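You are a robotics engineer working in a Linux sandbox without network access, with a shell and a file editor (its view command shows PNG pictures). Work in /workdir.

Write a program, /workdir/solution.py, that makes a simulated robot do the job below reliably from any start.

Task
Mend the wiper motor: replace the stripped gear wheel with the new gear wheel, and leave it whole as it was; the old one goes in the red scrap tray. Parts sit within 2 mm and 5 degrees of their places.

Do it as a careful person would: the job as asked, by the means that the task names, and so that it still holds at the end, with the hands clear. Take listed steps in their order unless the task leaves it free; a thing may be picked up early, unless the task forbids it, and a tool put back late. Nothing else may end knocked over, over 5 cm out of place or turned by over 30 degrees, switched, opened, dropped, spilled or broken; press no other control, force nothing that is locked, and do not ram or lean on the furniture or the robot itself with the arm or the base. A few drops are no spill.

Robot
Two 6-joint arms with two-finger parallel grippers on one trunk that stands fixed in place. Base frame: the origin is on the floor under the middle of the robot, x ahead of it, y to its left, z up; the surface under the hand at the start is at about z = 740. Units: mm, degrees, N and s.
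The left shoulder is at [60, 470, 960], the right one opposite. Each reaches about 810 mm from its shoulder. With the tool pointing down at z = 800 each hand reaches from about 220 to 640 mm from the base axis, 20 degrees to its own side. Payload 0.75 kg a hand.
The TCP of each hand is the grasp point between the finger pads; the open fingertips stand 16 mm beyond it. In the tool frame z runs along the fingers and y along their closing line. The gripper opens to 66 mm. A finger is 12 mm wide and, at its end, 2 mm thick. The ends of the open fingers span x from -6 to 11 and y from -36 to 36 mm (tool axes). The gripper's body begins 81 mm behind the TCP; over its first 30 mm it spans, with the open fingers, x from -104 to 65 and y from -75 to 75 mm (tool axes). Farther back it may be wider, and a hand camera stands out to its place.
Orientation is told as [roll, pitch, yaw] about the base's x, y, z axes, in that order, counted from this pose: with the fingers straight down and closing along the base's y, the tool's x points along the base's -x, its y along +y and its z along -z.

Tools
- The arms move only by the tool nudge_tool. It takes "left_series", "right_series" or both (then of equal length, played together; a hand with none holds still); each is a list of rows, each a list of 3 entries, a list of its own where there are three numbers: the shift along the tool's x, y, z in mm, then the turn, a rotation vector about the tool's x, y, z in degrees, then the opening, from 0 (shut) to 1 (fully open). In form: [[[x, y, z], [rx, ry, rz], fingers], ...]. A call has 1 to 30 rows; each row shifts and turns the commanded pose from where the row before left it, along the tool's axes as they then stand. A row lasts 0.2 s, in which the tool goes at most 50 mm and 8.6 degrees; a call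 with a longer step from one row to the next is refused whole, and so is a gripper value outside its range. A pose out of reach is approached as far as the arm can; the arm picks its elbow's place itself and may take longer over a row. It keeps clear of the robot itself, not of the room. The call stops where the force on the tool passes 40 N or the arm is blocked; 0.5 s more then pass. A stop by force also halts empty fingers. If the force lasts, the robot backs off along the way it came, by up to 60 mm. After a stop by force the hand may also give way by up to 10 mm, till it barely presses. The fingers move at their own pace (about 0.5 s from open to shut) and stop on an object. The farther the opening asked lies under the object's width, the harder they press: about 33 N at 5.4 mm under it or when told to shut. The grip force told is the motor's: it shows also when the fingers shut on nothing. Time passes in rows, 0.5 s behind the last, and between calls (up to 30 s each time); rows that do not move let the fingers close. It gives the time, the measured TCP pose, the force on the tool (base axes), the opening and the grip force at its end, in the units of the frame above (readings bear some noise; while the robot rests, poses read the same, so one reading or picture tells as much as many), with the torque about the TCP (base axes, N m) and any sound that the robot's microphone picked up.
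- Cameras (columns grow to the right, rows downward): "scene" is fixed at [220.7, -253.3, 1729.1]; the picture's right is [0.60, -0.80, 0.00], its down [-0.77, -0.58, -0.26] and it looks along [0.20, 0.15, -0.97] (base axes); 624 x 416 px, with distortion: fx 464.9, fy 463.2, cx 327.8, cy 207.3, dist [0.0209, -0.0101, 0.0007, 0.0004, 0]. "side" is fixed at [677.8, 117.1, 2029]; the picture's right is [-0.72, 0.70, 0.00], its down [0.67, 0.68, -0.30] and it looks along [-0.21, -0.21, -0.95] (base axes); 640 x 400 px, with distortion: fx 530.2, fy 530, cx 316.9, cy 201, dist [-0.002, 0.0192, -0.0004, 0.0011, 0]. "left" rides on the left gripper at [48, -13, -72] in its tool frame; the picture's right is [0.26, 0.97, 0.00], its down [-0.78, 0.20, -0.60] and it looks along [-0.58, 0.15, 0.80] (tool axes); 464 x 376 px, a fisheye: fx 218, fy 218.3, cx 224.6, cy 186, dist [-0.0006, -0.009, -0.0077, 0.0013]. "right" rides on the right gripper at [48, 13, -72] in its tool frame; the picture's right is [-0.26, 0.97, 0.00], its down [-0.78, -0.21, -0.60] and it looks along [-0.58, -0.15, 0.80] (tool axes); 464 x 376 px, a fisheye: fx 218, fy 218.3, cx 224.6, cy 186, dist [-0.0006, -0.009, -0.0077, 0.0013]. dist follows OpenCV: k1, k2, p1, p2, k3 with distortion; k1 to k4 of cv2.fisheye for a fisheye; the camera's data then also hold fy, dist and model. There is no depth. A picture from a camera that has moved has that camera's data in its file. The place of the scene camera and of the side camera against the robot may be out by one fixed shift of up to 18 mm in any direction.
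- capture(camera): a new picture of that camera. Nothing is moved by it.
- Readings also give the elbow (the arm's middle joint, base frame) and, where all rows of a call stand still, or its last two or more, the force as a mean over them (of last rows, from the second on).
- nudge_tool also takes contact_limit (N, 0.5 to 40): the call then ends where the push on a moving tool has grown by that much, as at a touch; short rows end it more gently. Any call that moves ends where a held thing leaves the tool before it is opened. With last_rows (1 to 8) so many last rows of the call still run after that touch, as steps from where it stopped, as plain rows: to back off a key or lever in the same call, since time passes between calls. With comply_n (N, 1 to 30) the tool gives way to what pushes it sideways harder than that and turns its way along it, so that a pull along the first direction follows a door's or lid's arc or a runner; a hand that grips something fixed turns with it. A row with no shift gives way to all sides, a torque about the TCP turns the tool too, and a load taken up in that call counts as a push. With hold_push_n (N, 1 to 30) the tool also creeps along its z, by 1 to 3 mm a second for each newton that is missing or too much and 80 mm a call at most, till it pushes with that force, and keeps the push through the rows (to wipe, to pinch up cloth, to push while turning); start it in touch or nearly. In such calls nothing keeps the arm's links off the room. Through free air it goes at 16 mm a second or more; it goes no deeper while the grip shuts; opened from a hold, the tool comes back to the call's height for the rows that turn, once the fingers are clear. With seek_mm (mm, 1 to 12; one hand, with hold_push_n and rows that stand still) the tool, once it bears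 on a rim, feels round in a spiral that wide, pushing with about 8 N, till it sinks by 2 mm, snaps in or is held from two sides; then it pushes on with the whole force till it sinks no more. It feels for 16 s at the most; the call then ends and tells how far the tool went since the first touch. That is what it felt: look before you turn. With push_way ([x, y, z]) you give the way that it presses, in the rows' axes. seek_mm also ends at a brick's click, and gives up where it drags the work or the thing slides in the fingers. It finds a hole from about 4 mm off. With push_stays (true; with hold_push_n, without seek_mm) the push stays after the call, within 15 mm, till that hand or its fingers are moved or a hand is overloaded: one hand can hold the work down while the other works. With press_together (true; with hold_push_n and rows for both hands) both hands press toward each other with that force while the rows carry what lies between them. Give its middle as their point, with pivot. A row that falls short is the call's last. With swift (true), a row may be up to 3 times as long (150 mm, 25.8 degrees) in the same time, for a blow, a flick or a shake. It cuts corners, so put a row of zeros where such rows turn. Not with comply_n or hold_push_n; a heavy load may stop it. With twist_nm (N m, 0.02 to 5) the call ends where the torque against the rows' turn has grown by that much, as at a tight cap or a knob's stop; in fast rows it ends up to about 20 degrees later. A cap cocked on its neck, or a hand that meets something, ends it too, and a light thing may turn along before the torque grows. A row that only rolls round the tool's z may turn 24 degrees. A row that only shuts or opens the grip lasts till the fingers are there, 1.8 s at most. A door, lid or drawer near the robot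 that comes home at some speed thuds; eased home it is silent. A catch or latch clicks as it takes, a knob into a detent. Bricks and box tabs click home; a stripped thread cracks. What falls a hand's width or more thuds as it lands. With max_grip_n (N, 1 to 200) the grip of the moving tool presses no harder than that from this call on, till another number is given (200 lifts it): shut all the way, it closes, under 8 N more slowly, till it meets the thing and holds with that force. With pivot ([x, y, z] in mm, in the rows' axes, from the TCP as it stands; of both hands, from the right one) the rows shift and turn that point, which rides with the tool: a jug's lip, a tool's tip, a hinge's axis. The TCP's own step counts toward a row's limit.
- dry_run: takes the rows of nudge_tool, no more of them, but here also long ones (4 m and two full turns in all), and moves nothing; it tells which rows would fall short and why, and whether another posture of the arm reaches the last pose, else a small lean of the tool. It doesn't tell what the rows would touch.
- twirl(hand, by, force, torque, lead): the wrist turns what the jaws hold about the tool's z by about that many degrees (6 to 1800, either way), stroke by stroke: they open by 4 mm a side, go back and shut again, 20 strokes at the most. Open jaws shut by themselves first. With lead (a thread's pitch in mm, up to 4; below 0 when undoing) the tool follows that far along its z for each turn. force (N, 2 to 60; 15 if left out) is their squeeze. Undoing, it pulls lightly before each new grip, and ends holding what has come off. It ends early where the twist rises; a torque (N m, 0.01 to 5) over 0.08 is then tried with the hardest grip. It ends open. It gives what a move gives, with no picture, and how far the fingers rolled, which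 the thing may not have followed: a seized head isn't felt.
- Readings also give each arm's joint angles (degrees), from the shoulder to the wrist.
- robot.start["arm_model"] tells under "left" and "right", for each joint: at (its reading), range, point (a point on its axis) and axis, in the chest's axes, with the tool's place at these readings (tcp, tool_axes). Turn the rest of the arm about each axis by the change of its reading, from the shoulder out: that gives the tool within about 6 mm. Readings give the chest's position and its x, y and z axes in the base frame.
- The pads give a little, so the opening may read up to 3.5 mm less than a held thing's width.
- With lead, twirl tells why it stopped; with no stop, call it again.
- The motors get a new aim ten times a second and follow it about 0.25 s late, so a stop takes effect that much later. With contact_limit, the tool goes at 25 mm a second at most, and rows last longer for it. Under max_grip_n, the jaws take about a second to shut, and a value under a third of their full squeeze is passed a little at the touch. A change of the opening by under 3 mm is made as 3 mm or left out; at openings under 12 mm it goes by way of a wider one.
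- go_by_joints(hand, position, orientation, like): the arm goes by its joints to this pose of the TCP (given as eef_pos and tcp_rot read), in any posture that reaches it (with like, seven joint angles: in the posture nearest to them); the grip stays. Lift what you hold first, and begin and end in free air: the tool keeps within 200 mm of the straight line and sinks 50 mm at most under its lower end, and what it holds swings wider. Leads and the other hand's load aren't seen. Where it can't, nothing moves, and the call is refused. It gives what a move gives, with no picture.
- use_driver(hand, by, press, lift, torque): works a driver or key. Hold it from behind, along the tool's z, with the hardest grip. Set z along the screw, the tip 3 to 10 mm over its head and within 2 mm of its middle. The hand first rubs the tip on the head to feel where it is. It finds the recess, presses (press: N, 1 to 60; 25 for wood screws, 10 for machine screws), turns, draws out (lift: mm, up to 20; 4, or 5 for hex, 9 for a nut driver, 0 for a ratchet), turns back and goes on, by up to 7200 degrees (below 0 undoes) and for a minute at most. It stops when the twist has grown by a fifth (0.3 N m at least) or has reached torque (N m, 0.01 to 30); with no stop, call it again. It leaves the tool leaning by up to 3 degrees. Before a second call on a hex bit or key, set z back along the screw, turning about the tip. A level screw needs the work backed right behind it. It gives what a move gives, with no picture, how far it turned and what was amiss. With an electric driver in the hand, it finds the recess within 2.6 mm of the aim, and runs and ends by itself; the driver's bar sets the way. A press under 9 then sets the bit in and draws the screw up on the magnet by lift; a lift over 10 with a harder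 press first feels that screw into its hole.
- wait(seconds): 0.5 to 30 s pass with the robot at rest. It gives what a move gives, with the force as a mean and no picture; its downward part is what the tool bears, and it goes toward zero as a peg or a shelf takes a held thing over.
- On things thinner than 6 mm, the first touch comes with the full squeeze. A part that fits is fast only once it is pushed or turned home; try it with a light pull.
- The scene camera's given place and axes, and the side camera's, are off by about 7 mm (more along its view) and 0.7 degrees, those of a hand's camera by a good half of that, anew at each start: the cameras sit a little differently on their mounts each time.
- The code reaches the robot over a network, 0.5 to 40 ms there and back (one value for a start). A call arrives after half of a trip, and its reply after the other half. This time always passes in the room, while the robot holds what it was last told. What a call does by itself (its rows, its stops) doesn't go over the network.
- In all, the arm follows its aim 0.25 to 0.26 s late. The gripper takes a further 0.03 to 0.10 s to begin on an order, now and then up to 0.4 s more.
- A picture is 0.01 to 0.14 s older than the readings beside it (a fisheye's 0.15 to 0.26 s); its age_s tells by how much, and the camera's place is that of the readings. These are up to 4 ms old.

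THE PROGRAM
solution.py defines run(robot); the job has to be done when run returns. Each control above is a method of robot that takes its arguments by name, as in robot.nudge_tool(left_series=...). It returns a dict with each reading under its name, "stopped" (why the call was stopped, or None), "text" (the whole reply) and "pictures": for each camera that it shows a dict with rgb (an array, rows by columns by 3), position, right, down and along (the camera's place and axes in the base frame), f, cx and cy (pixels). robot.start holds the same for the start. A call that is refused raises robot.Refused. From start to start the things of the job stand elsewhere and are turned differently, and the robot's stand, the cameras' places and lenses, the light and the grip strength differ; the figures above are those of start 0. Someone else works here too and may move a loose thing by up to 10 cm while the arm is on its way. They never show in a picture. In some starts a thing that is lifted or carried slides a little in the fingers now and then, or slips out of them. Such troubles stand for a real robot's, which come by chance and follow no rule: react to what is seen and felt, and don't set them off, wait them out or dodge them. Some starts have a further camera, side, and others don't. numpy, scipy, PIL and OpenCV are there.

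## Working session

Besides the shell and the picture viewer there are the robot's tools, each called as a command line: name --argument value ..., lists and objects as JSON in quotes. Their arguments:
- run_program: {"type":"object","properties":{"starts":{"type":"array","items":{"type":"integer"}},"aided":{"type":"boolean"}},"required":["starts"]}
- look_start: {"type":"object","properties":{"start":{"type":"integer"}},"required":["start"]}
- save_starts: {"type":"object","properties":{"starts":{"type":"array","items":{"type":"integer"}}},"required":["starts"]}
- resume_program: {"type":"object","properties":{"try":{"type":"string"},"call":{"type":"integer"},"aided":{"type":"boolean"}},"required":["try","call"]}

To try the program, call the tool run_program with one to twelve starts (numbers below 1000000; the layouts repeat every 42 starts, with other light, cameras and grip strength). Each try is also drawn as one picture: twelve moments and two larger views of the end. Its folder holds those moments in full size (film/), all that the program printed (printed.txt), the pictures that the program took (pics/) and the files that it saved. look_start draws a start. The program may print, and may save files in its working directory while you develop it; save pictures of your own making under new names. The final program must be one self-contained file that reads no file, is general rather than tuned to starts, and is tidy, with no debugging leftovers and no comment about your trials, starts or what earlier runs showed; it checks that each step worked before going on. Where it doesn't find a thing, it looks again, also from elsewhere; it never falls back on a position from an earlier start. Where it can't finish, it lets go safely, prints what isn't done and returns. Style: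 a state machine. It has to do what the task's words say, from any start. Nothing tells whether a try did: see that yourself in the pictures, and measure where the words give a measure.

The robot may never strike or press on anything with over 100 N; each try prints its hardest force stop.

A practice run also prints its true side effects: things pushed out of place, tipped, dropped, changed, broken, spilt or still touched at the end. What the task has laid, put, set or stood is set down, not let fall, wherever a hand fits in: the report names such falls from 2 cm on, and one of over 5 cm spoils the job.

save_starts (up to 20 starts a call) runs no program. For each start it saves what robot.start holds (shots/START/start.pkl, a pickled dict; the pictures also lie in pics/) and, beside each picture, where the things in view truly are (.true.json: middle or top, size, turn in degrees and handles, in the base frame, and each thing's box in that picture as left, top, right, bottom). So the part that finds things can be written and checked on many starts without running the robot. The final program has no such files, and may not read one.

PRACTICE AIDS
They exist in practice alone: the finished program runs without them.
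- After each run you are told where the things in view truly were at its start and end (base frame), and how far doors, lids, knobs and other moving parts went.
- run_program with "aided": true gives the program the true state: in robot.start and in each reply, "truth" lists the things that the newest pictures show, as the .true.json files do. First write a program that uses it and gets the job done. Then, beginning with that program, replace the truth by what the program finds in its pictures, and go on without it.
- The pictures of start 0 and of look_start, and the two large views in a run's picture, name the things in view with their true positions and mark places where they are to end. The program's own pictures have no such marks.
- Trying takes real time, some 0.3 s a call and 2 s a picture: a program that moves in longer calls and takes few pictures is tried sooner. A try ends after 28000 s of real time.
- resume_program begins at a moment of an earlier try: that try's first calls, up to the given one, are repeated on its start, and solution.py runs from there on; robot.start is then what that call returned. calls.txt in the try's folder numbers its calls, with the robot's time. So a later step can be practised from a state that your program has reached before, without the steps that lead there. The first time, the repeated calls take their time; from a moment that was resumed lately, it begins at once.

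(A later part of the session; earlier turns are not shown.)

```bash
cd /workdir && cat src/40_things.py
```

```text
# ------------------------------------------------------------------------------- the board and the motor

TABLE_TOP, BOARD_TOP = 740.0, 752.0
BOARD_X, BOARD_Y = (-125.0, 175.0), (-294.0, 256.0)
RESTS = [(-50.4, -204.2, 779.0), (125.2, 111.3, 779.0)]
CASE = frame(turn([0.6, 0.2, 0.0]), (0.0, 0.0, 782.3))     # the motor's frame: the middle of the case's floor
RIM = 18.3

# What stands on the board for good, as upright walls with round ends: start, end, radius, top.
FIXTURES = [((0, 0), (0, 0), 49, 784), ((42, -70), (42, -112), 29, 807), ((42, -50), (42, 22), 9, 792),
            ((25, -89), (59, -89), 25, 783)]
FIXTURES += [(point[:2], point[:2], 4, 801) for point in ring((0, 0, 0), 33, 16).points]
FIXTURES += [(rest[:2], rest[:2], 14, rest[2]) for rest in RESTS]


def yellow_inside(inner, outer):
    return ((warmth(inner) - warmth(outer) > 0.05) & (yellowness(inner) > 0.075) & (redness(outer) < 0.2)
            & (brightness(inner) > 70) & (brightness(outer) > 50))


def shaded_outside(inner, outer):
    return (yellowness(inner) > 0.075) & (brightness(outer) < 0.85 * brightness(inner)) | yellow_inside(inner, outer)


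def grey_inside(inner, outer):
    return (warmth(outer) - warmth(inner) > 0.06) & (warmth(inner) < 0.16)


def white_inside(inner, outer):
    return (inner[..., 2] > 1.15 * outer[..., 2]) & (warmth(inner) < 0.15) & (brightness(inner) > 70)


def pale_inside(inner, outer):
    return (inner[..., 2] > 1.1 * outer[..., 2]) & (warmth(inner) < 0.15) & (brightness(inner) > 45)


def colourless_inside(inner, outer):
    return ((warmth(outer) - warmth(inner) > 0.035) | (redness(outer) > 0.2) | (brightness(outer) < 0.5 * brightness(inner))
            ) & (warmth(inner) < 0.15) & (brightness(inner) > 55)


def black_inside(inner, outer):
    return (brightness(inner) < 0.65 * brightness(outer)) & (brightness(inner) < 100)


def darker_inside(inner, outer):
    return brightness(inner) < 0.88 * brightness(outer)


def blue_inside(inner, outer):
    return (blueness(inner) - blueness(outer) > 0.15) & (blueness(inner) > 0.08)


def blue_outside(inner, outer):
    return blue_inside(outer, inner)


def brass_inside(inner, outer):
    return (warmth(inner) > 0.17) & (redness(inner) > 0.03)


def brown_inside(inner, outer):
    return (redness(inner) > 0.07) & (redness(inner) < 0.3) & (warmth(inner) > 0.12)


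def red_inside(inner, outer):
    return (redness(inner) > 0.28) & (redness(outer) < 0.2)


def yellow(rgb):
    return ramp(yellowness(rgb), 0.055, 0.085) * ramp(warmth(rgb), 0.12, 0.18)


def black(rgb):
    return ramp(brightness(rgb), 115, 90) * ramp(warmth(rgb), 0.14, 0.08) * ramp(np.abs(blueness(rgb)), 0.25, 0.15)


def board_outline(eye):
    edges = [far_side(side, eye) for side in rectangle(BOARD_X, BOARD_Y, BOARD_TOP, 8, yellow_inside)]
    edges += [near_side(side, eye) for side in rectangle(BOARD_X, BOARD_Y, BOARD_TOP, 8, shaded_outside)]
    for rest in RESTS:
        edges += [far_side(ring(rest, 13.4, 20, grey_inside), eye), near_side(ring(rest, 5.5, 12, darker_inside), eye)]
    return edges + rectangle((7.3, 15.4), (-107.2, -70.7), 782.3, 4, white_inside, 1)[:3]


def motor_outline(eye):
    """The label, the tops of two legs, and the rim of the gear case."""
    edges = rectangle((35.9, 48.5), (-109.6, -62.8), 23.7, 3, white_inside, 1)
    for leg in ((-32.2, 27.05, 0.4), (-32.2, -27.0, 0.4)):
        edges += [ring(leg, 6.65, 12, grey_inside), ring(leg, 2.8, 12, darker_inside)]
    return edges + [ring((0, 0, RIM), 35.8, 50, grey_inside)]


def ground(x, y):
    """The height of the board or the table at these places."""
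    inside = (x > BOARD_X[0]) & (x < BOARD_X[1]) & (y > BOARD_Y[0]) & (y < BOARD_Y[1])
    return np.where(inside, BOARD_TOP, TABLE_TOP)


def clearance(points, walls):
    """How far the nearest of the points stays from the walls."""
    least = np.inf
    for start, end, radius, top in walls:
        run, apart = np.subtract(end, start), points[:, :2] - start
        share = np.clip(apart @ run / (run @ run + 1e-9), 0, 1)
        aside = np.linalg.norm(apart - share[:, None] * run, axis=1) - radius
        least = min(least, np.maximum(aside, points[:, 2] - top).min())
    return least


def cloud(corners):
    """Corners and points between them, close enough together to follow the lens's bending."""
    corners = np.array(corners, float)
    shares = np.linspace(0, 0.5, 3)[:, None]
    return (corners[:, None, None] + (corners[None, :, None] - corners[:, None, None]) * shares).reshape(-1, 3)


def box(xs, ys, zs):
    return cloud([(x, y, z) for x in xs for y in ys for z in zs])


BOARD_PIECES = [np.vstack([ring((x, y, z), 14, 12).points for z in (BOARD_TOP, top)]) for x, y, top in RESTS]
BOARD_PIECES.append(box((7, 77), (-108, -70), (BOARD_TOP, 783)))
MOTOR_PIECES = [box((16, 68), (-136, -50), (-25, 16)), box((32, 52), (-130, -50), (0, 24)),
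                box((33, 51), (-50, 28), (-10, 9)), box((-39, -25), (-34, 34), (-30, 1))]
CASE_PIECES = [np.vstack([ring((0, 0, z), 36, 24).points for z in (-6, RIM)])]


# ------------------------------------------------------------------------------------------ loose things

class Thing:
    """Something loose.  Its frame has its origin at its foot, and z along its axis.

    likeness(rgb) is near 1 on its colour.  That shows at its spots, and from afar within patch mm of its middle,
    which lies level mm up its axis.
    """

    lifts = (0,)
    play = (1.0, 1.0, 1.0)

    def __init__(self, name):
        self.name, self.pose, self.under, self.seated = name, None, None, False
        self.distance = 30 + 1.3 * self.patch          # from how far above the tips get a good view of it

    def middle(self, pose=None):
        return carry(self.pose if pose is None else pose, (0, 0, self.level))

    def points(self, pose=None):
        return carry(self.pose if pose is None else pose, np.vstack(self.pieces))

    def rough_outline(self, eye):
        """The edges to find it by from any side; outline(eye) has those to place it by."""
        return self.outline(eye)

    def laid(self, axes, spot):
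        """Its pose with these axes, its middle over the spot and its lowest point as high as the spot."""
        pose = frame(axes, spot - axes[:, 2] * self.level)
        return offset(pose, UP * (spot[2] - self.points(pose)[:, 2].min()))

    def rested(self, pose, eye, within=4.0):
        """The pose slid along the line of sight till it bears on the ground, if that is so near."""
        x, y, z = self.points(pose).T
        gap, sight = (z - ground(x, y)).min(), self.middle(pose) - eye
        return offset(pose, -sight * gap / sight[2]) if abs(gap) < within else pose

    def seen_at(self, pose, eye):
        """Takes a fitted pose; one that is about upright on the ground is taken to be quite so."""
        self.pose, axes = pose, pose[:3, :3]
        if angle(axes[:, 2], UP) < 4:
            self.pose = self.rested(frame(swing(axes[:, 2], UP) @ axes, self.middle() - UP * self.level), eye)

    def postures(self, eye, place):
        """The ways it may lie on the ground or on the motor, where its middle shows at this place."""
        poses = [self.rested(frame(axes, place - axes[:, 2] * self.level), eye, np.inf) for axes in self.turns]
        lifts = self.lifts if clearance(place[None] * [1, 1, 0], FIXTURES) < 20 else (0,)
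        return [offset(pose, (eye - place) * lift / (eye - place)[2]) for lift in lifts for pose in poses]


class Tray(Thing):
    level, patch, floor = 15.0, 50.0, 4.0
    play = (1.0, 1.0, 8.0)
    pieces = [box((-55, 55), (-60, 60), (0, 30))]
    spots = ring((0, 0, 20), 44, 24).points
    turns = [turn([0, 0, yaw]) for yaw in range(0, 180, 20)]

    def likeness(self, rgb):
        return ramp(redness(rgb), 0.2, 0.3) * ramp(warmth(rgb), 0.3, 0.2)

    def outline(self, eye):
        return ([far_side(side, eye) for side in rectangle((-55, 55), (-60, 60), 30, 5, red_inside, 8)]
                + [near_side(side, eye) for side in rectangle((-53, 53), (-58, 58), 1, 5, red_inside, 8)])

    def walls(self):
        corners = carry(self.pose, [(-53, -58, 30), (53, -58, 30), (53, 58, 30), (-53, 58, 30)])
        return [(a[:2], b[:2], 2, max(a[2], b[2])) for a, b in zip(corners, np.roll(corners, 1, 0))]


# Where a part is gripped: its width there, the grip's middle, and the poses it may have in the tips' frame,
# each with a measure of how little it is liked.
Handle = namedtuple("Handle", "width middle holds")


class Part(Thing):
    """A round part of the motor, made of tiers (radius, bottom, top); the last one is its hub.

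    Its foot begins to engage entry mm over the floor of the case, and is home at seat mm.
    """

    lifts, snaps, inverted = (0, 25, 48), False, False
    turns = [np.eye(3)] + [turn([0, 0, yaw]) @ turn([0, 35, 0]) for yaw in range(0, 360, 45)]

    def __init__(self, name):
        super().__init__(name)
        self.pieces = [np.vstack([ring((0, 0, z), radius, 24).points for z in ends]) for radius, *ends in self.tiers]
        self.radius = max(tier[0] for tier in self.tiers)

    def walls(self):
        return [(self.middle()[:2], self.middle()[:2], self.radius, self.points()[:, 2].max())]

    def handle(self):
        radius, bottom, top = self.tiers[-1]
        middle = UP * (bottom + 0.36 * (top - bottom))
        leans = {15: 0, 5: 12, 25: 12, 35: 24, -10: 45, 45: 50, -25: 70, 55: 90}
        holds = [(inverse(leaning(middle, 0, lean)), dislike) for lean, dislike in leans.items()]
        return Handle(2 * radius, middle, holds)


class Gear(Part):
    """A wheel looks much alike from both sides: only the fingers tell when it lies inverted, with its shaft up."""

    tiers = [(5.0, 0.0, 27.0), (30.0, 27.0, 39.0), (8.8, 39.0, 54.0)]
    level, patch, entry, seat, shaft = 33.0, 26.0, 0.4, -26.6, 10.0
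    spots = ring((0, 0, 33), 16, 24).points
    turns = [np.eye(3)] + [turn([0, 0, yaw]) @ turn([0, 45, 0]) for yaw in range(0, 360, 30)]
    over = frame(turn([180, 0, 0]), UP * 2 * level)

    def outline(self, eye):
        face = ring((0, 0, 39), 28.8, 58, self.test, 3.0)
        return [face if eye[2] > self.level else face._replace(points=carry(self.over, face.points),
                                                               tangents=face.tangents * [1, -1, 1])]

    def rough_outline(self, eye):
        return silhouette(*(ring((0, 0, z), 29.3, 56, self.rough_test) for z in (27, 39)), eye)

    def postures(self, eye, place):
        return [pose @ self.over if self.inverted else pose for pose in super().postures(eye, place)]

    def invert(self):
        self.pose, self.inverted = self.pose @ self.over, not self.inverted

    def handle(self):
        if not self.inverted:
            return super().handle()
        middle = carry(self.over, UP * 12)
        holds = [(inverse(self.over @ leaning(middle, 0, lean) @ frame(origin=UP * 6)), dislike)
                 for lean, dislike in self.shaft_leans.items()]
        return Handle(self.shaft, UP * 12, holds)


class NewGear(Gear):
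    test, rough_test = staticmethod(pale_inside), staticmethod(colourless_inside)
    shaft_leans = {-65: 0, -70: 5, -60: 5, -15: 90, 0: 95, 15: 100, 30: 115}

    def likeness(self, rgb):
        return ramp(warmth(rgb), 0.13, 0.09) * ramp(brightness(rgb), 45, 65) * ramp(redness(rgb), 0.15, 0.1)


class OldGear(Gear):
    test = rough_test = staticmethod(brown_inside)
    shaft_leans = {5: 12, 15: 0, 25: 12, 35: 24}

    def likeness(self, rgb):
        return ramp(redness(rgb), 0.07, 0.11) * ramp(redness(rgb), 0.35, 0.27) * ramp(warmth(rgb), 0.13, 0.18)


class Disc(Part):
    tiers = [(24.0, 0.0, 1.7), (13.0, 1.7, 13.0)]
    level, patch, entry, seat = 9.0, 13.0, 28.4, 12.4
    spots = ring((0, 0, 12), 11.5, 24).points

    def likeness(self, rgb):
        return ramp(blueness(rgb), 0.08, 0.2)

    def outline(self, eye):
        return (silhouette(ring((0, 0, 1.8), 13.3, 40, blue_inside), ring((0, 0, 13.25), 12.95, 40, blue_inside), eye)
                + silhouette(*(ring((0, 0, z), 24, 48, brass_inside) for z in (0.9, 1.5)), eye)
                + [near_side(ring((0, 0, 13), 10, 30, blue_outside), eye)])


class Cover(Part):
    tiers = [(31.0, 0.0, 6.0), (36.0, 6.0, 9.0), (18.6, 9.0, 21.0)]
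    level, patch, entry, seat, snaps = 9.0, 33.0, RIM, RIM - 6.0, True
    spots = ring((0, 0, 9), 28, 24).points

    def likeness(self, rgb):
        return black(rgb)

    def outline(self, eye):
        return silhouette(ring((0, 0, 6), 35.6, 80, black_inside), ring((0, 0, 8.9), 35.8, 80, black_inside), eye)
```

```bash
cd /workdir && cat src/50_hand.py
```

```text
# -------------------------------------------------------------------------------------------------- hand

SAFE_HEIGHT = 826.0          # nothing on the board stands as high
OPENING = 18.0               # how much wider than a part the fingers open
FINGER = [cloud([(4.9, 0, 0), (-4.9, 0, 0), (4.9, 2.1, 0), (-4.9, 2.1, 0), (12, 3, -32), (12, 13, -32),
                 (-28, 6.5, -62), (-28, 25, -62)]),
          cloud([(12, 8, -32), (15, 15, -42), (15, 35, -42), (15, 35, -55), (15, 15, -55), (-28, 6.5, -62),
                 (-28, 55, -62)])]
GRIPPER = np.vstack([box((-114, 67), (-81, 81), (-92,)), box((30, 66), (0, 28), (-81,))])      # with room to spare
LOOKOUTS = [(-110, -130, 950), (-130, 40, 950), (-110, -290, 950), (40, -230, 950), (10, -40, 950), (120, -150, 920)]
FAR_REACHES = (35, 25, 16, 10, 6, 3, 2)

# The pose of the tips in a picture, that of the motor if it shows, and the share of the landmarks that was found.
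Sighting = namedtuple("Sighting", "tip motor share")


def finger_pieces(gap):
    return [(piece + [0, gap / 2, 0]) * [1, side, 1] for piece in FINGER for side in (-1, 1)]


def finger_outline(gap):
    strokes = [((4.85, 0.1, 0), (-4.85, 0.1, 0), 5, 0.15), ((-4.85, 0.1, 0), (-27.6, 6.5, -61.5), 14, 0.03),
               ((11.9, 13, -31.5), (4.85, 2.1, 0), 12, 0.05)]
    return [stroke(*((np.array(ends) + [0, gap / 2, 0]) * [1, side, 1])[::side], count, black_inside, margin)
            for *ends, count, margin in strokes for side in (-1, 1)]


class Hand:
    """The right hand with its camera: knows where its tips, the motor and the loose things are on the board."""

    def __init__(self, robot, things):
        self.robot, self.things = robot, things
        self.arm = Arm(robot, "right")
        self.base = np.eye(4)                   # the robot's base frame
        self.doubt = np.diag(np.square([0, 0, 0, 0.3, 0.4, 0.4, 2.5, 2.5, 2.5]))    # of its x, y, yaw and joints
        self.error = np.zeros(6)                # from where the arm puts the tips to where they were seen
        self.mount = self.camera = None         # the camera in the tips' frame: as it is told, and as it truly is
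        self.motor = CASE
        self.load = self.hold = None            # the part in the fingers, and its pose in the tips' frame
        self.handle = None                      # where that part is gripped
        self.picture = None
        self.found_board = False
        self.oriented = False                   # whether the motor showed in the newest picture

    @property
    def tip(self):
        return offset(self.base @ self.arm.pose, self.error)

    def reading(self, tip):
        return inverse(self.base) @ frame(turn(-self.error[3:]) @ tip[:3, :3], tip[:3, 3] - self.error[:3])

    # -- seeing

    def calibrate(self):
        """Finds the camera's true place on the hand from the open fingers, where they show against the light."""
        picture = Picture(self.robot.capture(camera="right")["pictures"]["right"])
        self.mount = inverse(self.arm.told) @ picture.pose
        fingers = Body(picture, lambda step: inverse(offset(self.mount, step)),
                       lambda eye: finger_outline(self.arm.gap), None)
        result = fit([fingers], [3, 3, 3, 0.2, 0.2, 0.2], (20, 14, 8, 4, 2, 2))
        if result.found[0] > 0.7 * result.sought[0]:
            self.camera = offset(self.mount, result.values)
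        return self.camera is not None

    def capture(self):
        picture = self.picture = Picture(self.robot.capture(camera="right")["pictures"]["right"])
        self.arm.note(picture.pose @ inverse(self.mount))
        picture.pose = self.tip @ self.camera
        picture.hidden |= picture.shape(self.tip, finger_pieces(self.arm.gap), 2)
        if self.load:
            self.load.pose = self.tip @ self.hold

    def landmarks(self, tip, shift, tilt, reaches):
        """Fits the board and the motor to the newest picture, near this pose of the tips."""
        picture = self.picture
        picture.pose = tip @ self.camera
        hidden = picture.hidden_by(self.things)

        def board(values):
            return inverse(offset(tip, values[:6]) @ self.camera)

        bodies = [Body(picture, board, board_outline, hidden),
                  Body(picture, lambda values: board(values) @ offset(self.motor, values[6:]), motor_outline, hidden)]
        values, found, sought = fit(bodies, [shift] * 3 + [tilt] * 3 + [0.3, 0.3, 0.1, 0.25, 0.25, 0.25], reaches)
        share = found.sum() / max(50, sought.sum())
        motor = offset(self.motor, values[6:]) if share > 0.5 and found[1] > 30 else None
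        return Sighting(offset(tip, values[:6]), motor, share)

    def learn(self, tip):
        """Corrects the robot's stand and the bias of its joints by a sighting of the tips: a Kalman filter's step."""
        arm, axes = self.arm, self.base[:3, :3]
        spin = np.r_[np.radians(np.cross(UP, tip[:3, 3] - self.base[:3, 3])), UP]
        slope = np.column_stack([np.eye(6, 2), spin, np.kron(np.eye(2), axes) @ arm.forward(arm.joints)[1]])
        self.doubt[:3, :3] += np.diag([0.05, 0.05, 0.001])
        gain = self.doubt @ slope.T @ np.linalg.inv(slope @ self.doubt @ slope.T + np.diag([2.0] * 3 + [0.2] * 3))
        x, y, yaw, *bias = gain @ difference(self.base @ arm.pose, tip)
        self.doubt -= gain @ slope @ self.doubt
        self.base, arm.bias = offset(self.base, (x, y, 0, 0, 0, yaw)), arm.bias + bias
        arm.note(arm.told)

    def settle_on(self, sighting):
        self.oriented = sighting.motor is not None
        if self.oriented:
            self.motor = sighting.motor
            self.learn(sighting.tip)
        if sighting.share > 0.35:
            self.error = difference(self.base @ self.arm.pose, sighting.tip)
        self.picture.pose = self.tip @ self.camera

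    def look(self):
        """Takes a picture and corrects the poses of the tips, the motor and the load."""
        self.capture()
        sighting = self.landmarks(self.tip, 2.5, 1.0, (10, 6, 3, 2))
        if sighting.share < 0.6:
            farther = self.landmarks(self.tip, 15, 3, FAR_REACHES)
            sighting = farther if farther.share > max(0.5, sighting.share + 0.15) else sighting
        self.settle_on(sighting)
        if self.load:
            self.load.pose = self.tip @ self.hold
            if not self.load.seated:
                self.watch_load()

    def find_board(self):
        """Looks for the yellow board with the black motor on it, turned any way, in a new picture."""
        self.capture()
        cell = 6
        layers = []
        for height, likeness in ((BOARD_TOP, yellow), (BOARD_TOP + 45, black)):
            places, rgb, shown = self.picture.plan_view(height, None, cell)
            layers.append(((likeness(rgb) - 0.2) * shown).astype(np.float32))
        grid = np.stack(np.meshgrid(*[np.arange(-60, 61) * cell] * 2, [0], indexing="ij"), -1)[:, :, 0]
        guesses = []
        for yaw in range(0, 360, 4):
            x, y, _ = np.moveaxis(grid @ turn(UP * yaw), -1, 0)
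            motor = (np.hypot(x, y) < 34) | ((np.abs(x - 42) < 27) & (np.abs(y + 91) < 40))
            score = sum(cv2.filter2D(layer, -1, shape.astype(np.float32), borderType=cv2.BORDER_CONSTANT)
                        for layer, shape in zip(layers, ((ground(x, y) == BOARD_TOP) & ~motor, 3 * motor)))
            best = np.unravel_index(score.argmax(), score.shape)
            guesses.append((score[best], inverse(frame(turn(UP * yaw), places[best] * [1, 1, 0]))))
        board = max(guesses, key=lambda guess: guess[0])[1]
        sighting = self.landmarks(board @ self.tip, 25, 5, FAR_REACHES)
        if sighting.motor is None:
            return False
        self.base, self.found_board = board @ self.base, True
        self.doubt[:3, :3] += np.diag(np.square([50, 50, 10]))
        self.settle_on(sighting)
        return True

    def screened(self, picture, thing, pose):
        """The mask of what hides a thing at this pose: the fingers, nearer things, and the wall of the case."""
        eye = picture.pose[:3, 3]
        hidden = picture.hidden_by([other for other in self.things if other is not thing and other.pose is not None
                                    and length(other.middle() - eye) < length(thing.middle(pose) - eye)])
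        x, y, z = carry(inverse(self.motor), thing.middle(pose))
        if np.hypot(x, y) < 8 and z < RIM - 2:
            hidden |= 1 - picture.shape(self.motor, [ring((0, 0, RIM), 30.5, 36).points])
        return hidden

    def match(self, thing, pose, spread, reaches, pivot=None, views=None, rough=False):
        """Fits a thing near a pose, in the newest picture or in all views; gives its pose and the share found.

        spread tells how far it may shift along the pivot's axes and turn about them.
        """
        pivot = frame(origin=thing.middle(pose)) if pivot is None else pivot

        def moved(values):
            return pivot @ frame(turn(values[3:]), values[:3]) @ inverse(pivot) @ pose

        bodies = [Body(picture, lambda values, camera=picture.pose: inverse(camera) @ moved(values),
                       thing.rough_outline if rough else thing.outline, self.screened(picture, thing, pose))
                  for picture in views or [self.picture]]
        result = fit(bodies, spread, reaches)
        pose, last = moved(result.values), bodies[-1]
        coloured = last.picture.share(carry(pose, thing.spots), thing.likeness, last.hidden) > 0.5
        return pose, coloured * result.found.sum() / np.maximum(30, result.sought).sum()

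    def pinched(self, hold):
        """The nearest hold that flat fingers allow: with the part's axis in the plane between them."""
        axes = swing(hold[:3, 2], hold[:3, 2] * [1, 0, 1]) @ hold[:3, :3]
        return frame(axes, carry(hold, self.handle.middle) * [1, 0, 1] - axes @ self.handle.middle)

    def watch_load(self):
        """Checks how the part sits in the fingers, since it may slide and turn between them."""
        pose = self.tip @ self.pinched(self.hold)
        for spread, reaches in (((1, 0.3, 1, 0.5, 2, 0.1), (4, 2, 2)), ((4, 0.3, 4, 0.5, 10, 0.1), (20, 12, 7, 4, 2, 2))):
            seen, share = self.match(self.load, pose, spread, reaches, self.tip)
            hold = inverse(self.tip) @ seen
            x, y, z = carry(hold, self.handle.middle)
            if share > 0.55 and abs(x) < 8 and abs(y) < 1.5 and abs(z) < 12:
                self.hold = hold
                break
        self.load.pose = self.tip @ self.hold

    def follow(self, thing):
        """Corrects the pose of a thing that has kept its place; tells whether it has."""
        for shift, reaches in ((3, (12, 7, 4, 2, 2)), (8, FAR_REACHES[1:])):
            pose, share = self.match(thing, thing.pose, (shift, shift, 0.7 * shift) + thing.play, reaches)
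            if share > 0.55:
                thing.seen_at(pose, self.picture.pose[:3, 3])
                return True
        return False

    def glimpses(self, thing):
        """Places in the newest picture with the thing's colour and size, the best first."""
        picture, cell = self.picture, 3
        hidden = (picture.hidden_by([other for other in self.things if other is not thing and other is not thing.under])
                  | picture.shape(np.eye(4), BOARD_PIECES, 2) | picture.shape(self.motor, MOTOR_PIECES, 2))
        places, rgb, shown = picture.plan_view(BOARD_TOP + thing.level, hidden, cell)
        layers = np.dstack([thing.likeness(rgb) * shown, shown]).astype(np.float32)

        def within(radius):
            kernel = cv2.getStructuringElement(cv2.MORPH_ELLIPSE, (2 * int(radius / cell) + 1,) * 2)
            return cv2.filter2D(layers, -1, kernel.astype(np.float32)), kernel.sum()

        (inner, area), (outer, _) = within(thing.patch), within(1.8 * thing.patch)
        outer -= inner
        score = inner[..., 0] / np.maximum(inner[..., 1], 0.5 * area) - outer[..., 0] / (outer[..., 1] + 1)
        score[(np.abs(places[..., 0] + 10) > 210) | (np.abs(places[..., 1] + 60) > 400)] = 0
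        found = []
        while score.max() > 0.25 and len(found) < 3:
            found.append(places[np.unravel_index(score.argmax(), score.shape)])
            score[np.linalg.norm(places - found[-1], axis=-1) < 2 * thing.patch] = 0
        return found

    def visit(self, place):
        """Looks down from a place; tells whether the hand could get there."""
        try:
            self.travel(self.natural(np.array(place, float), 0))
        except OutOfReach:
            return False
        return True

    def recognise(self, thing):
        """Finds the thing in the newest picture, however it lies, and makes sure of it from a step aside."""
        first = self.picture
        matches = [self.match(thing, pose, (6, 6, 3, 3, 3, 8), (20, 12, 7, 4, 2), rough=True)
                   for place in self.glimpses(thing) for pose in thing.postures(first.pose[:3, 3], place)]
        poses = [pose for pose, share in sorted(matches, key=lambda match: -match[1])[:8] if share > 0.35]
        if not poses:
            return False
        place = thing.middle(poses[0]) + UP * thing.distance
        aside = self.tip[:3, 1] * np.copysign(35, (place - self.tip[:3, 3]) @ self.tip[:3, 1])
        if not (self.visit(place + aside) or self.visit(place - aside)):
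            return False
        matches = [self.match(thing, pose, [4] * 6, (12, 7, 4, 2, 2), views=[first, self.picture], rough=rough)
                   for pose in poses for rough in (False, True)]
        pose, share = max(matches, key=lambda match: match[1])
        if share > 0.5:
            thing.seen_at(pose, self.picture.pose[:3, 3])
        return share > 0.5

    def inspect(self, thing, place):
        """Looks for the thing from close above a place."""
        return (any(self.visit(place + [ahead, 0, thing.distance]) for ahead in (0, 30))
                and ((thing.pose is not None and self.follow(thing)) or self.recognise(thing)))

    def find(self, thing):
        """Looks for the thing where it was, then where else the picture hints at it, then from the lookouts."""
        if thing.pose is not None and self.inspect(thing, thing.middle()):
            return True
        thing.pose = None
        return any(self.inspect(thing, place) for lookout in [None] + LOOKOUTS
                   if lookout is None or self.visit(lookout) for place in self.glimpses(thing))

    # -- moving

    def bearing(self, place):
        away = place - carry(self.base, self.arm.shoulder)
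        return np.degrees(np.arctan2(away[1], away[0]))

    def takes(self, tip):
        """Whether the arm takes a pose, and keeps the hand off the leaflet that leans back from behind the board."""
        x, _, z = carry(tip, np.vstack([GRIPPER, np.zeros(3)])).T
        behind = self.found_board and np.any(x > BOARD_X[1] + 20 + 0.65 * (z - TABLE_TOP))
        return not behind and self.arm.reaches(self.reading(tip))

    def natural(self, place, lean=15):
        """The tips at a place, leaning away from the shoulder by lean degrees, or as near to that as the arm can."""
        for more in sorted(range(-30, 45, 5), key=abs):
            tip = leaning(place, self.bearing(place), lean + more)
            if self.takes(self.raised(tip)):
                return tip
        raise OutOfReach(place.round())

    def walls(self, but):
        return FIXTURES + [wall for thing in self.things if thing is not but and thing.pose is not None
                           for wall in thing.walls()]

    def stance(self, part, poses, holds, keep_spin=False, room=-np.inf):
        """The handiest pose of the tips that has the part at one of the poses, with any spin and one of the holds."""
        hand = np.vstack(finger_pieces(self.handle.width + OPENING) + [GRIPPER])
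        walls, options = self.walls(part), []
        for pose, (hold, dislike), spin in product(poses, holds, range(0, 360, 10)):
            tip = pose @ frame(turn(UP * spin)) @ inverse(hold)
            points = carry(tip, hand)
            if np.all(points[:, 2] > ground(points[:, 0], points[:, 1])) and (free := clearance(points, walls)) > room:
                awkward = length(difference(leaning(tip[:3, 3], self.bearing(tip[:3, 3]), 15), tip)[3:])
                options.append((awkward + dislike + 10 * max(0, 8 - free) + 60 * (keep_spin and spin > 0), tip))
        for _, tip in sorted(options, key=lambda option: option[0]):
            if self.takes(tip) and self.takes(self.raised(tip)):
                return tip
        raise OutOfReach(poses[0][:3, 3].round())

    def raised(self, tip):
        """The pose straight above, at which the tips and their load pass over everything."""
        lowest = self.load.points(tip @ self.hold)[:, 2].min() if self.load else tip[2, 3]
        tops = [thing.points()[:, 2].max() + 10 for thing in self.things
                if thing is not self.load and thing.pose is not None]
        return offset(tip, UP * max(0.0, max([SAFE_HEIGHT] + tops) - lowest))

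    def go(self, tip, pace=25.0, push=None):
        self.arm.move(self.reading(tip), pace, None if push is None else self.base[:3, :3].T @ UP * -push)
        if self.load and not self.grips(self.handle.width):
            raise Stopped(f"the {self.load.name} has left the fingers")

    def grips(self, width):
        return abs(self.arm.gap - width + 1) < 3

    def rise(self):
        goal = self.raised(self.tip)
        if goal[2, 3] > self.tip[2, 3] + 3:
            self.go(goal, 12)

    def fly(self, goal):
        """Goes to the goal, or to a safe height over it."""
        start, goal = self.raised(self.tip), self.raised(goal)
        way = difference(start, goal)
        if length(way[:2]) + length(way[3:]) > 8:
            self.rise()
        if length(way[3:]) > 100:
            self.go(self.raised(self.natural((start[:3, 3] + goal[:3, 3]) / 2)))
        self.go(goal)

    def travel(self, goal):
        self.fly(goal)
        self.look()

    def load_in(self, place):
        """The load's foot in the frame of a place."""
        return carry(inverse(place), self.load.pose[:3, 3])

    def bring(self, place, height, pace=4.0, push=None):
        """Brings the load's foot to a height over a place and its axis in line, and looks."""
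        axes = self.load.pose[:3, :3]
        pose = frame(swing(axes[:, 2], place[:3, 2]) @ axes, carry(place, UP * height))
        self.go(pose @ inverse(self.hold), pace, push)
        self.look()
```

```bash
cd /workdir && cat src/60_job.py
```

```text
# --------------------------------------------------------------------------------------------------- job

OVERVIEWS = [(320, -170, 950), (270, -20, 960), (400, -330, 960), (250, -330, 1000)]      # in the base frame


class Failed(Exception):
    """A step did not work and cannot be tried again."""


class Job:
    """The state machine: each state is a method that gives the next one."""

    MOST_TURNS = 40

    def __init__(self, robot):
        self.robot = robot
        self.old, self.new = OldGear("stripped gear wheel"), NewGear("new gear wheel")
        self.disc, self.cover, self.tray = Disc("contact disc"), Cover("cover"), Tray("scrap tray")
        self.old.under = self.tray
        self.parts = [self.old, self.new, self.disc, self.cover]
        self.hand = Hand(robot, self.parts + [self.tray])
        self.stack = [self.old, self.disc, self.cover]      # the parts in or on the gear case, from the bottom up
        self.whole = [self.new, self.disc, self.cover]
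        for part in self.stack:
            part.seated = True
        self.part = self.then = None    # the part in work, and the state that follows its lifting
        self.scrapped, self.turns, self.failures = False, 0, 0

    def run(self):
        state = self.make_room
        while state:
            try:
                state = state()
            except Stopped as stop:
                print("stopped:", stop)
                state = self.recover
            except (Failed, OutOfReach, self.robot.Refused) as trouble:
                print(f"cannot go on ({type(trouble).__name__}): {trouble}")
                state = self.give_up
        self.report()

    def take_turn(self):
        self.turns += 1
        if self.turns > self.MOST_TURNS:
            self.turns -= 3
            raise Failed("too many attempts")

    # -- getting ready

    def make_room(self):
        left = Arm(self.robot, "left")
        left.move(frame(left.pose[:3, :3], (250, 330, 1030)))
        return self.find_motor

    def find_motor(self):
        hand = self.hand
        self.take_turn()
        hand.rise()
        if not hand.load:
            hand.arm.fingers(FULL_GAP)
        for place in OVERVIEWS:
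            hand.fly(hand.natural(carry(hand.base, place), 0))
            if (hand.camera is not None or hand.calibrate()) and hand.find_board():
                break
        else:
            raise Failed("the work board is not in sight")
        self.place_stack()
        for place in ((-110, -200, 950), (-70, -90, 920)):
            hand.visit(place)
        return self.then if hand.load else self.find_things

    def find_things(self):
        for thing in (self.new, self.tray):
            if thing.pose is None:
                self.find(thing)
        return self.plan

    def find(self, thing):
        if not self.hand.find(thing):
            raise Failed(f"the {thing.name} is not to be found")

    def seat_of(self, part):
        return self.hand.motor @ frame(origin=UP * part.seat)

    def place_stack(self):
        for part in self.stack:
            if part.seated:
                part.pose = self.seat_of(part)

    def plan(self):
        """Picks the next part to move and where it goes."""
        self.take_turn()
        if self.stack != self.whole[:len(self.stack)]:
            self.part = self.stack[-1]
            self.then = self.scrap if self.part is self.old else self.park
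        elif self.stack and not self.stack[-1].seated:
            self.part, self.then = self.stack[-1], self.line_up
        elif not self.scrapped:
            self.part, self.then = self.old, self.scrap
        elif self.stack != self.whole:
            self.part, self.then = self.whole[len(self.stack)], self.line_up
        else:
            return self.withdraw
        if self.part is self.new and self.new.inverted:
            self.then = self.park
        return self.approach

    # -- taking a part

    def approach(self):
        hand, part = self.hand, self.part
        hand.handle = part.handle()
        hand.arm.fingers(hand.handle.width + OPENING)
        if not part.seated:
            self.find(part)
        hand.hold = inverse(hand.stance(part, [part.pose], hand.handle.holds)) @ part.pose
        hand.travel(self.short_of_grip(22))
        return self.grasp

    def short_of_grip(self, distance):
        return self.part.pose @ inverse(self.hand.hold) @ frame(origin=UP * -distance)

    def grasp(self):
        """Closes in on the part, looking at each step, and shuts the fingers."""
        hand, part = self.hand, self.part

        def in_place():
            self.place_stack()
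            return hand.oriented if part.seated else hand.follow(part)

        for distance, play in ((20, 0), (6, 0), (0, 0), (0, 0.9), (0, 0.9), (0, 1.2), (0, 1.6), (None, 2.2)):
            seen = in_place()
            miss = length(carry(inverse(self.short_of_grip(0)), hand.tip[:3, 3]) * [1, 1, 0.7])
            if seen and miss < play:
                break
            if not seen or distance is None:
                self.back_off()
                return self.find_motor if part.seated else self.plan
            if distance == 0 or miss > distance + 4:
                hand.go(self.short_of_grip(distance), 10 if distance > 6 else 4)
                hand.look()
        hand.arm.fingers(0)
        if not hand.grips(hand.handle.width):
            print(f"the fingers shut to {hand.arm.gap:.0f} mm: that is not the grip sought on the {part.name}")
            if isinstance(part, Gear) and (part.inverted or hand.grips(part.shaft)):
                part.invert()
            return self.let_go
        hand.look()
        in_place()
        hand.load, hand.hold = part, inverse(hand.tip) @ part.pose
        return self.draw_out if part.seated else self.pick_up

    def back_off(self):
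        self.hand.go(self.hand.tip @ frame(origin=UP * -24), 4)

    def draw_out(self):
        """Draws the part straight up out of the case, and pulls harder for as long as it sticks."""
        hand, part, pull = self.hand, self.part, 0
        while (height := hand.load_in(hand.motor)[2]) < part.entry + 1.5:
            hand.bring(hand.motor, min(height + 10, part.entry + 6), 2.5, -pull)
            pull = pull + 5 if hand.load_in(hand.motor)[2] < height + 2 else 0
            if pull > 30:
                raise Failed(f"the {part.name} does not come out")
        return self.lifted()

    def pick_up(self):
        self.hand.go(offset(self.hand.tip, UP * 15), 3)
        return self.lifted()

    def lifted(self):
        self.stack = [part for part in self.stack if part is not self.part]
        self.part.seated = False
        self.hand.look()
        return self.then

    # -- putting it somewhere

    def carry_over(self, places, **wishes):
        """Carries the load over the handiest of these places, and gives that one."""
        hand = self.hand
        tip = hand.stance(self.part, places, [(hand.hold, 0)], **wishes)
        place = tip @ hand.hold
        hand.travel(tip)
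        return place

    def set_down(self, place):
        """Lowers the load till it bears on what lies at the place."""
        hand = self.hand
        hand.bring(offset(place, UP * 6), 0, 10)
        for depth in (2, 5, 8):
            hand.bring(offset(place, UP * -depth), 0, 2, 0)
            if self.part.pose[2, 3] - place[2, 3] > 1.2 - depth:
                break
        return self.let_go

    def places_on(self, spot):
        """The poses in which the part may be laid on a spot.

        A wheel that is held across its shaft is turned so far that it settles with its hub up.  One that is held
        along its shaft is laid with the shaft towards the shoulder, where it can then be taken across.
        """
        if not self.part.inverted:
            return [self.part.laid(np.eye(3), spot)]
        tilt, most = (68, 120) if angle(self.hand.hold[:3, 2], UP) > 45 else (148, 40)
        return [self.part.laid(turn(UP * (self.hand.bearing(spot) + yaw)) @ turn([0, tilt, 0]), spot)
                for yaw in range(-most, most + 1, 20)]

    def bare(self, spot):
        """Whether nothing but the board shows round this spot."""
        picture = self.hand.picture
        points = np.vstack([ring(spot, radius, 24).points for radius in range(8, int(self.part.radius) + 8, 8)])
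        hidden = picture.hidden_by([self.part]) | picture.shape(self.hand.motor, MOTOR_PIECES + CASE_PIECES, 3)
        return not picture.share(points, yellow, hidden) < 0.9

    def park(self):
        """Lays the part on a free spot of the board, near the gear case."""
        hand, part = self.hand, self.part
        walls, edge = hand.walls(part), part.radius + 12
        spots = [np.array([x, y, BOARD_TOP]) for x in np.arange(BOARD_X[0] + edge, BOARD_X[1] - edge, 8)
                 for y in np.arange(BOARD_Y[0] + edge, BOARD_Y[1] - edge, 8)]
        room = [min(clearance(np.array([spot - UP * 200]), walls) - part.radius, 30) for spot in spots]
        for _, *spot in sorted((length(spot[:2]) - 8 * free, *spot) for spot, free in zip(spots, room) if free > 12):
            spot = np.array(spot)
            over = leaning(spot + UP * 80, hand.bearing(spot), -30 if part.inverted else 0)
            if carry(inverse(hand.base), spot)[0] > 240 and hand.takes(over) and self.bare(spot):
                try:
                    place = self.carry_over(self.places_on(spot), room=4)
                except OutOfReach:
                    continue
                if self.bare(spot):
                    part.inverted &= place[2, 2] < 0
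                    return self.set_down(place)
        raise Failed(f"there is no room for the {part.name}")

    def scrap(self):
        hand, tray, part = self.hand, self.tray, self.part

        def place():
            return part.laid(turn([180 * part.inverted, 0, 0]), carry(tray.pose, UP * tray.floor))

        for _ in range(3):
            self.carry_over([place()])
            if hand.follow(tray):
                hand.bring(offset(place(), UP * 32), 0, 12)
                if hand.follow(tray):
                    return self.set_down(place())
            self.find(tray)
        raise Failed("the tray does not keep still")

    def line_up(self):
        self.place_stack()
        place = self.hand.motor @ frame(origin=UP * (self.part.entry + 8))
        self.carry_over([place], keep_spin=self.part is not self.new)
        return self.insert if self.hand.oriented else self.find_motor

    def insert(self):
        """Lines the part up just over its seat and lowers it; where it lands though well aimed, aims a little aside."""
        hand, part = self.hand, self.part
        aims = [np.zeros(3)] * 3 + [turn(UP * yaw) @ [1.3, 0, 0] for yaw in range(0, 720, 72)]
        for _ in range(len(aims)):
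            aim = frame(origin=aims[0])
            hand.bring(hand.motor @ aim, part.entry + 6)
            for attempt in range(6):
                hand.bring(hand.motor @ aim, part.entry + 2.5)
                if length(hand.load_in(hand.motor @ aim)[:2]) < 0.5 + 0.1 * attempt:
                    break
            hand.bring(hand.motor @ aim, part.entry - 4, 2, 0)
            x, y, z = hand.load_in(hand.motor @ aim)
            if z < part.entry - 1.5:
                return self.push_home
            if np.hypot(x, y) < 0.9:
                aims.pop(0)
        raise Failed(f"the {part.name} does not go in")

    def push_home(self):
        """Lowers the part into its seat, and pushes harder for as long as it sticks or has not snapped in."""
        hand, part, push = self.hand, self.part, 0
        part.seated, hand.arm.sounds = True, ""
        while push <= 40:
            height = hand.load_in(hand.motor)[2]
            if "snap" in hand.arm.sounds if part.snaps else height < part.seat + 0.7:
                break
            hand.bring(hand.motor, max(height - 10, part.seat - 1.5), 2.5, push)
            push += 5 * (hand.load_in(hand.motor)[2] > height - 2)
        return self.let_go

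    def let_go(self):
        hand, part = self.hand, self.part
        if hand.load:
            hand.go(hand.tip, push=0)
        hand.arm.fingers(hand.handle.width + OPENING if part.pose[2, 2] > 0.9 else FULL_GAP)
        hand.load = None
        self.back_off()
        return self.withdraw if self.failures else self.check

    def check(self):
        """Looks where the part has come to lie."""
        hand, part = self.hand, self.part
        self.stack = [other for other in self.stack if other is not part]
        if part.seated:
            hand.look()
            part.seated = self.sits_home(part)
        if part is self.old and not part.seated and self.in_tray():
            part.pose, self.scrapped = None, True
            return self.plan
        if not part.seated:
            self.find(part)
        x, y, z = carry(inverse(hand.motor), part.middle())
        if part.seated or (np.hypot(x, y) < 25 + part.radius and z > 0):
            self.stack.append(part)
        self.place_stack()
        return self.plan

    def sits_home(self, part):
        seat = self.seat_of(part)
        pose, share = self.hand.match(part, seat, (2, 2, 2, 2, 2, 0.1), (8, 4, 2, 2))
        x, y, z = part.middle(pose) - part.middle(seat)
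        play = 0.7 if part.snaps and "snap" not in self.hand.arm.sounds else 1.6
        return share > 0.5 and np.hypot(x, y) < 1.6 and z < play and angle(pose[:3, 2], seat[:3, 2]) < 3

    def in_tray(self):
        """Whether the old wheel shows in the scrap tray."""
        self.find(self.tray)
        inside = np.array([(x, y, 22) for x in range(-44, 45, 4) for y in range(-48, 49, 4)])
        return self.hand.picture.share(carry(self.tray.pose, inside), self.old.likeness) > 0.08

    # -- troubles and the end

    def recover(self):
        """After a move was cut short: finds out whether the part is still in the fingers, and goes on from there."""
        hand, part = self.hand, self.part
        self.take_turn()
        if not hand.load:
            hand.rise()
            return self.withdraw if self.failures else self.find_motor
        hand.arm.fingers(0)
        if hand.grips(hand.handle.width):
            return self.let_go if part.seated else self.pick_up
        part.pose, hand.load = hand.tip @ hand.hold, None
        return self.let_go

    def give_up(self):
        """Puts down what is in the fingers: on a free spot, or failing that, wherever the hand is."""
        self.failures += 1
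        if self.failures > 3:
            return None
        if not self.hand.load:
            return self.withdraw
        self.then = self.park if self.failures == 1 else self.lower
        return self.let_go if self.part.seated else self.then

    def lower(self):
        hand, height = self.hand, np.inf
        while hand.tip[2, 3] < height - 2:
            height = hand.tip[2, 3]
            hand.go(offset(hand.tip, UP * -6), 2, 0)
        return self.let_go

    def withdraw(self):
        self.hand.fly(self.hand.natural(carry(self.hand.base, OVERVIEWS[0]), 0))

    def report(self):
        undone = [f"the {part.name} is not in its place" for index, part in enumerate(self.whole)
                  if self.stack[:index + 1] != self.whole[:index + 1] or not part.seated]
        undone += ["the stripped gear wheel is not in the scrap tray"] * (not self.scrapped)
        print("not done: " + "; ".join(undone) if undone else "done: the motor is mended and the old wheel is scrapped")


def run(robot):
    Job(robot).run()
```

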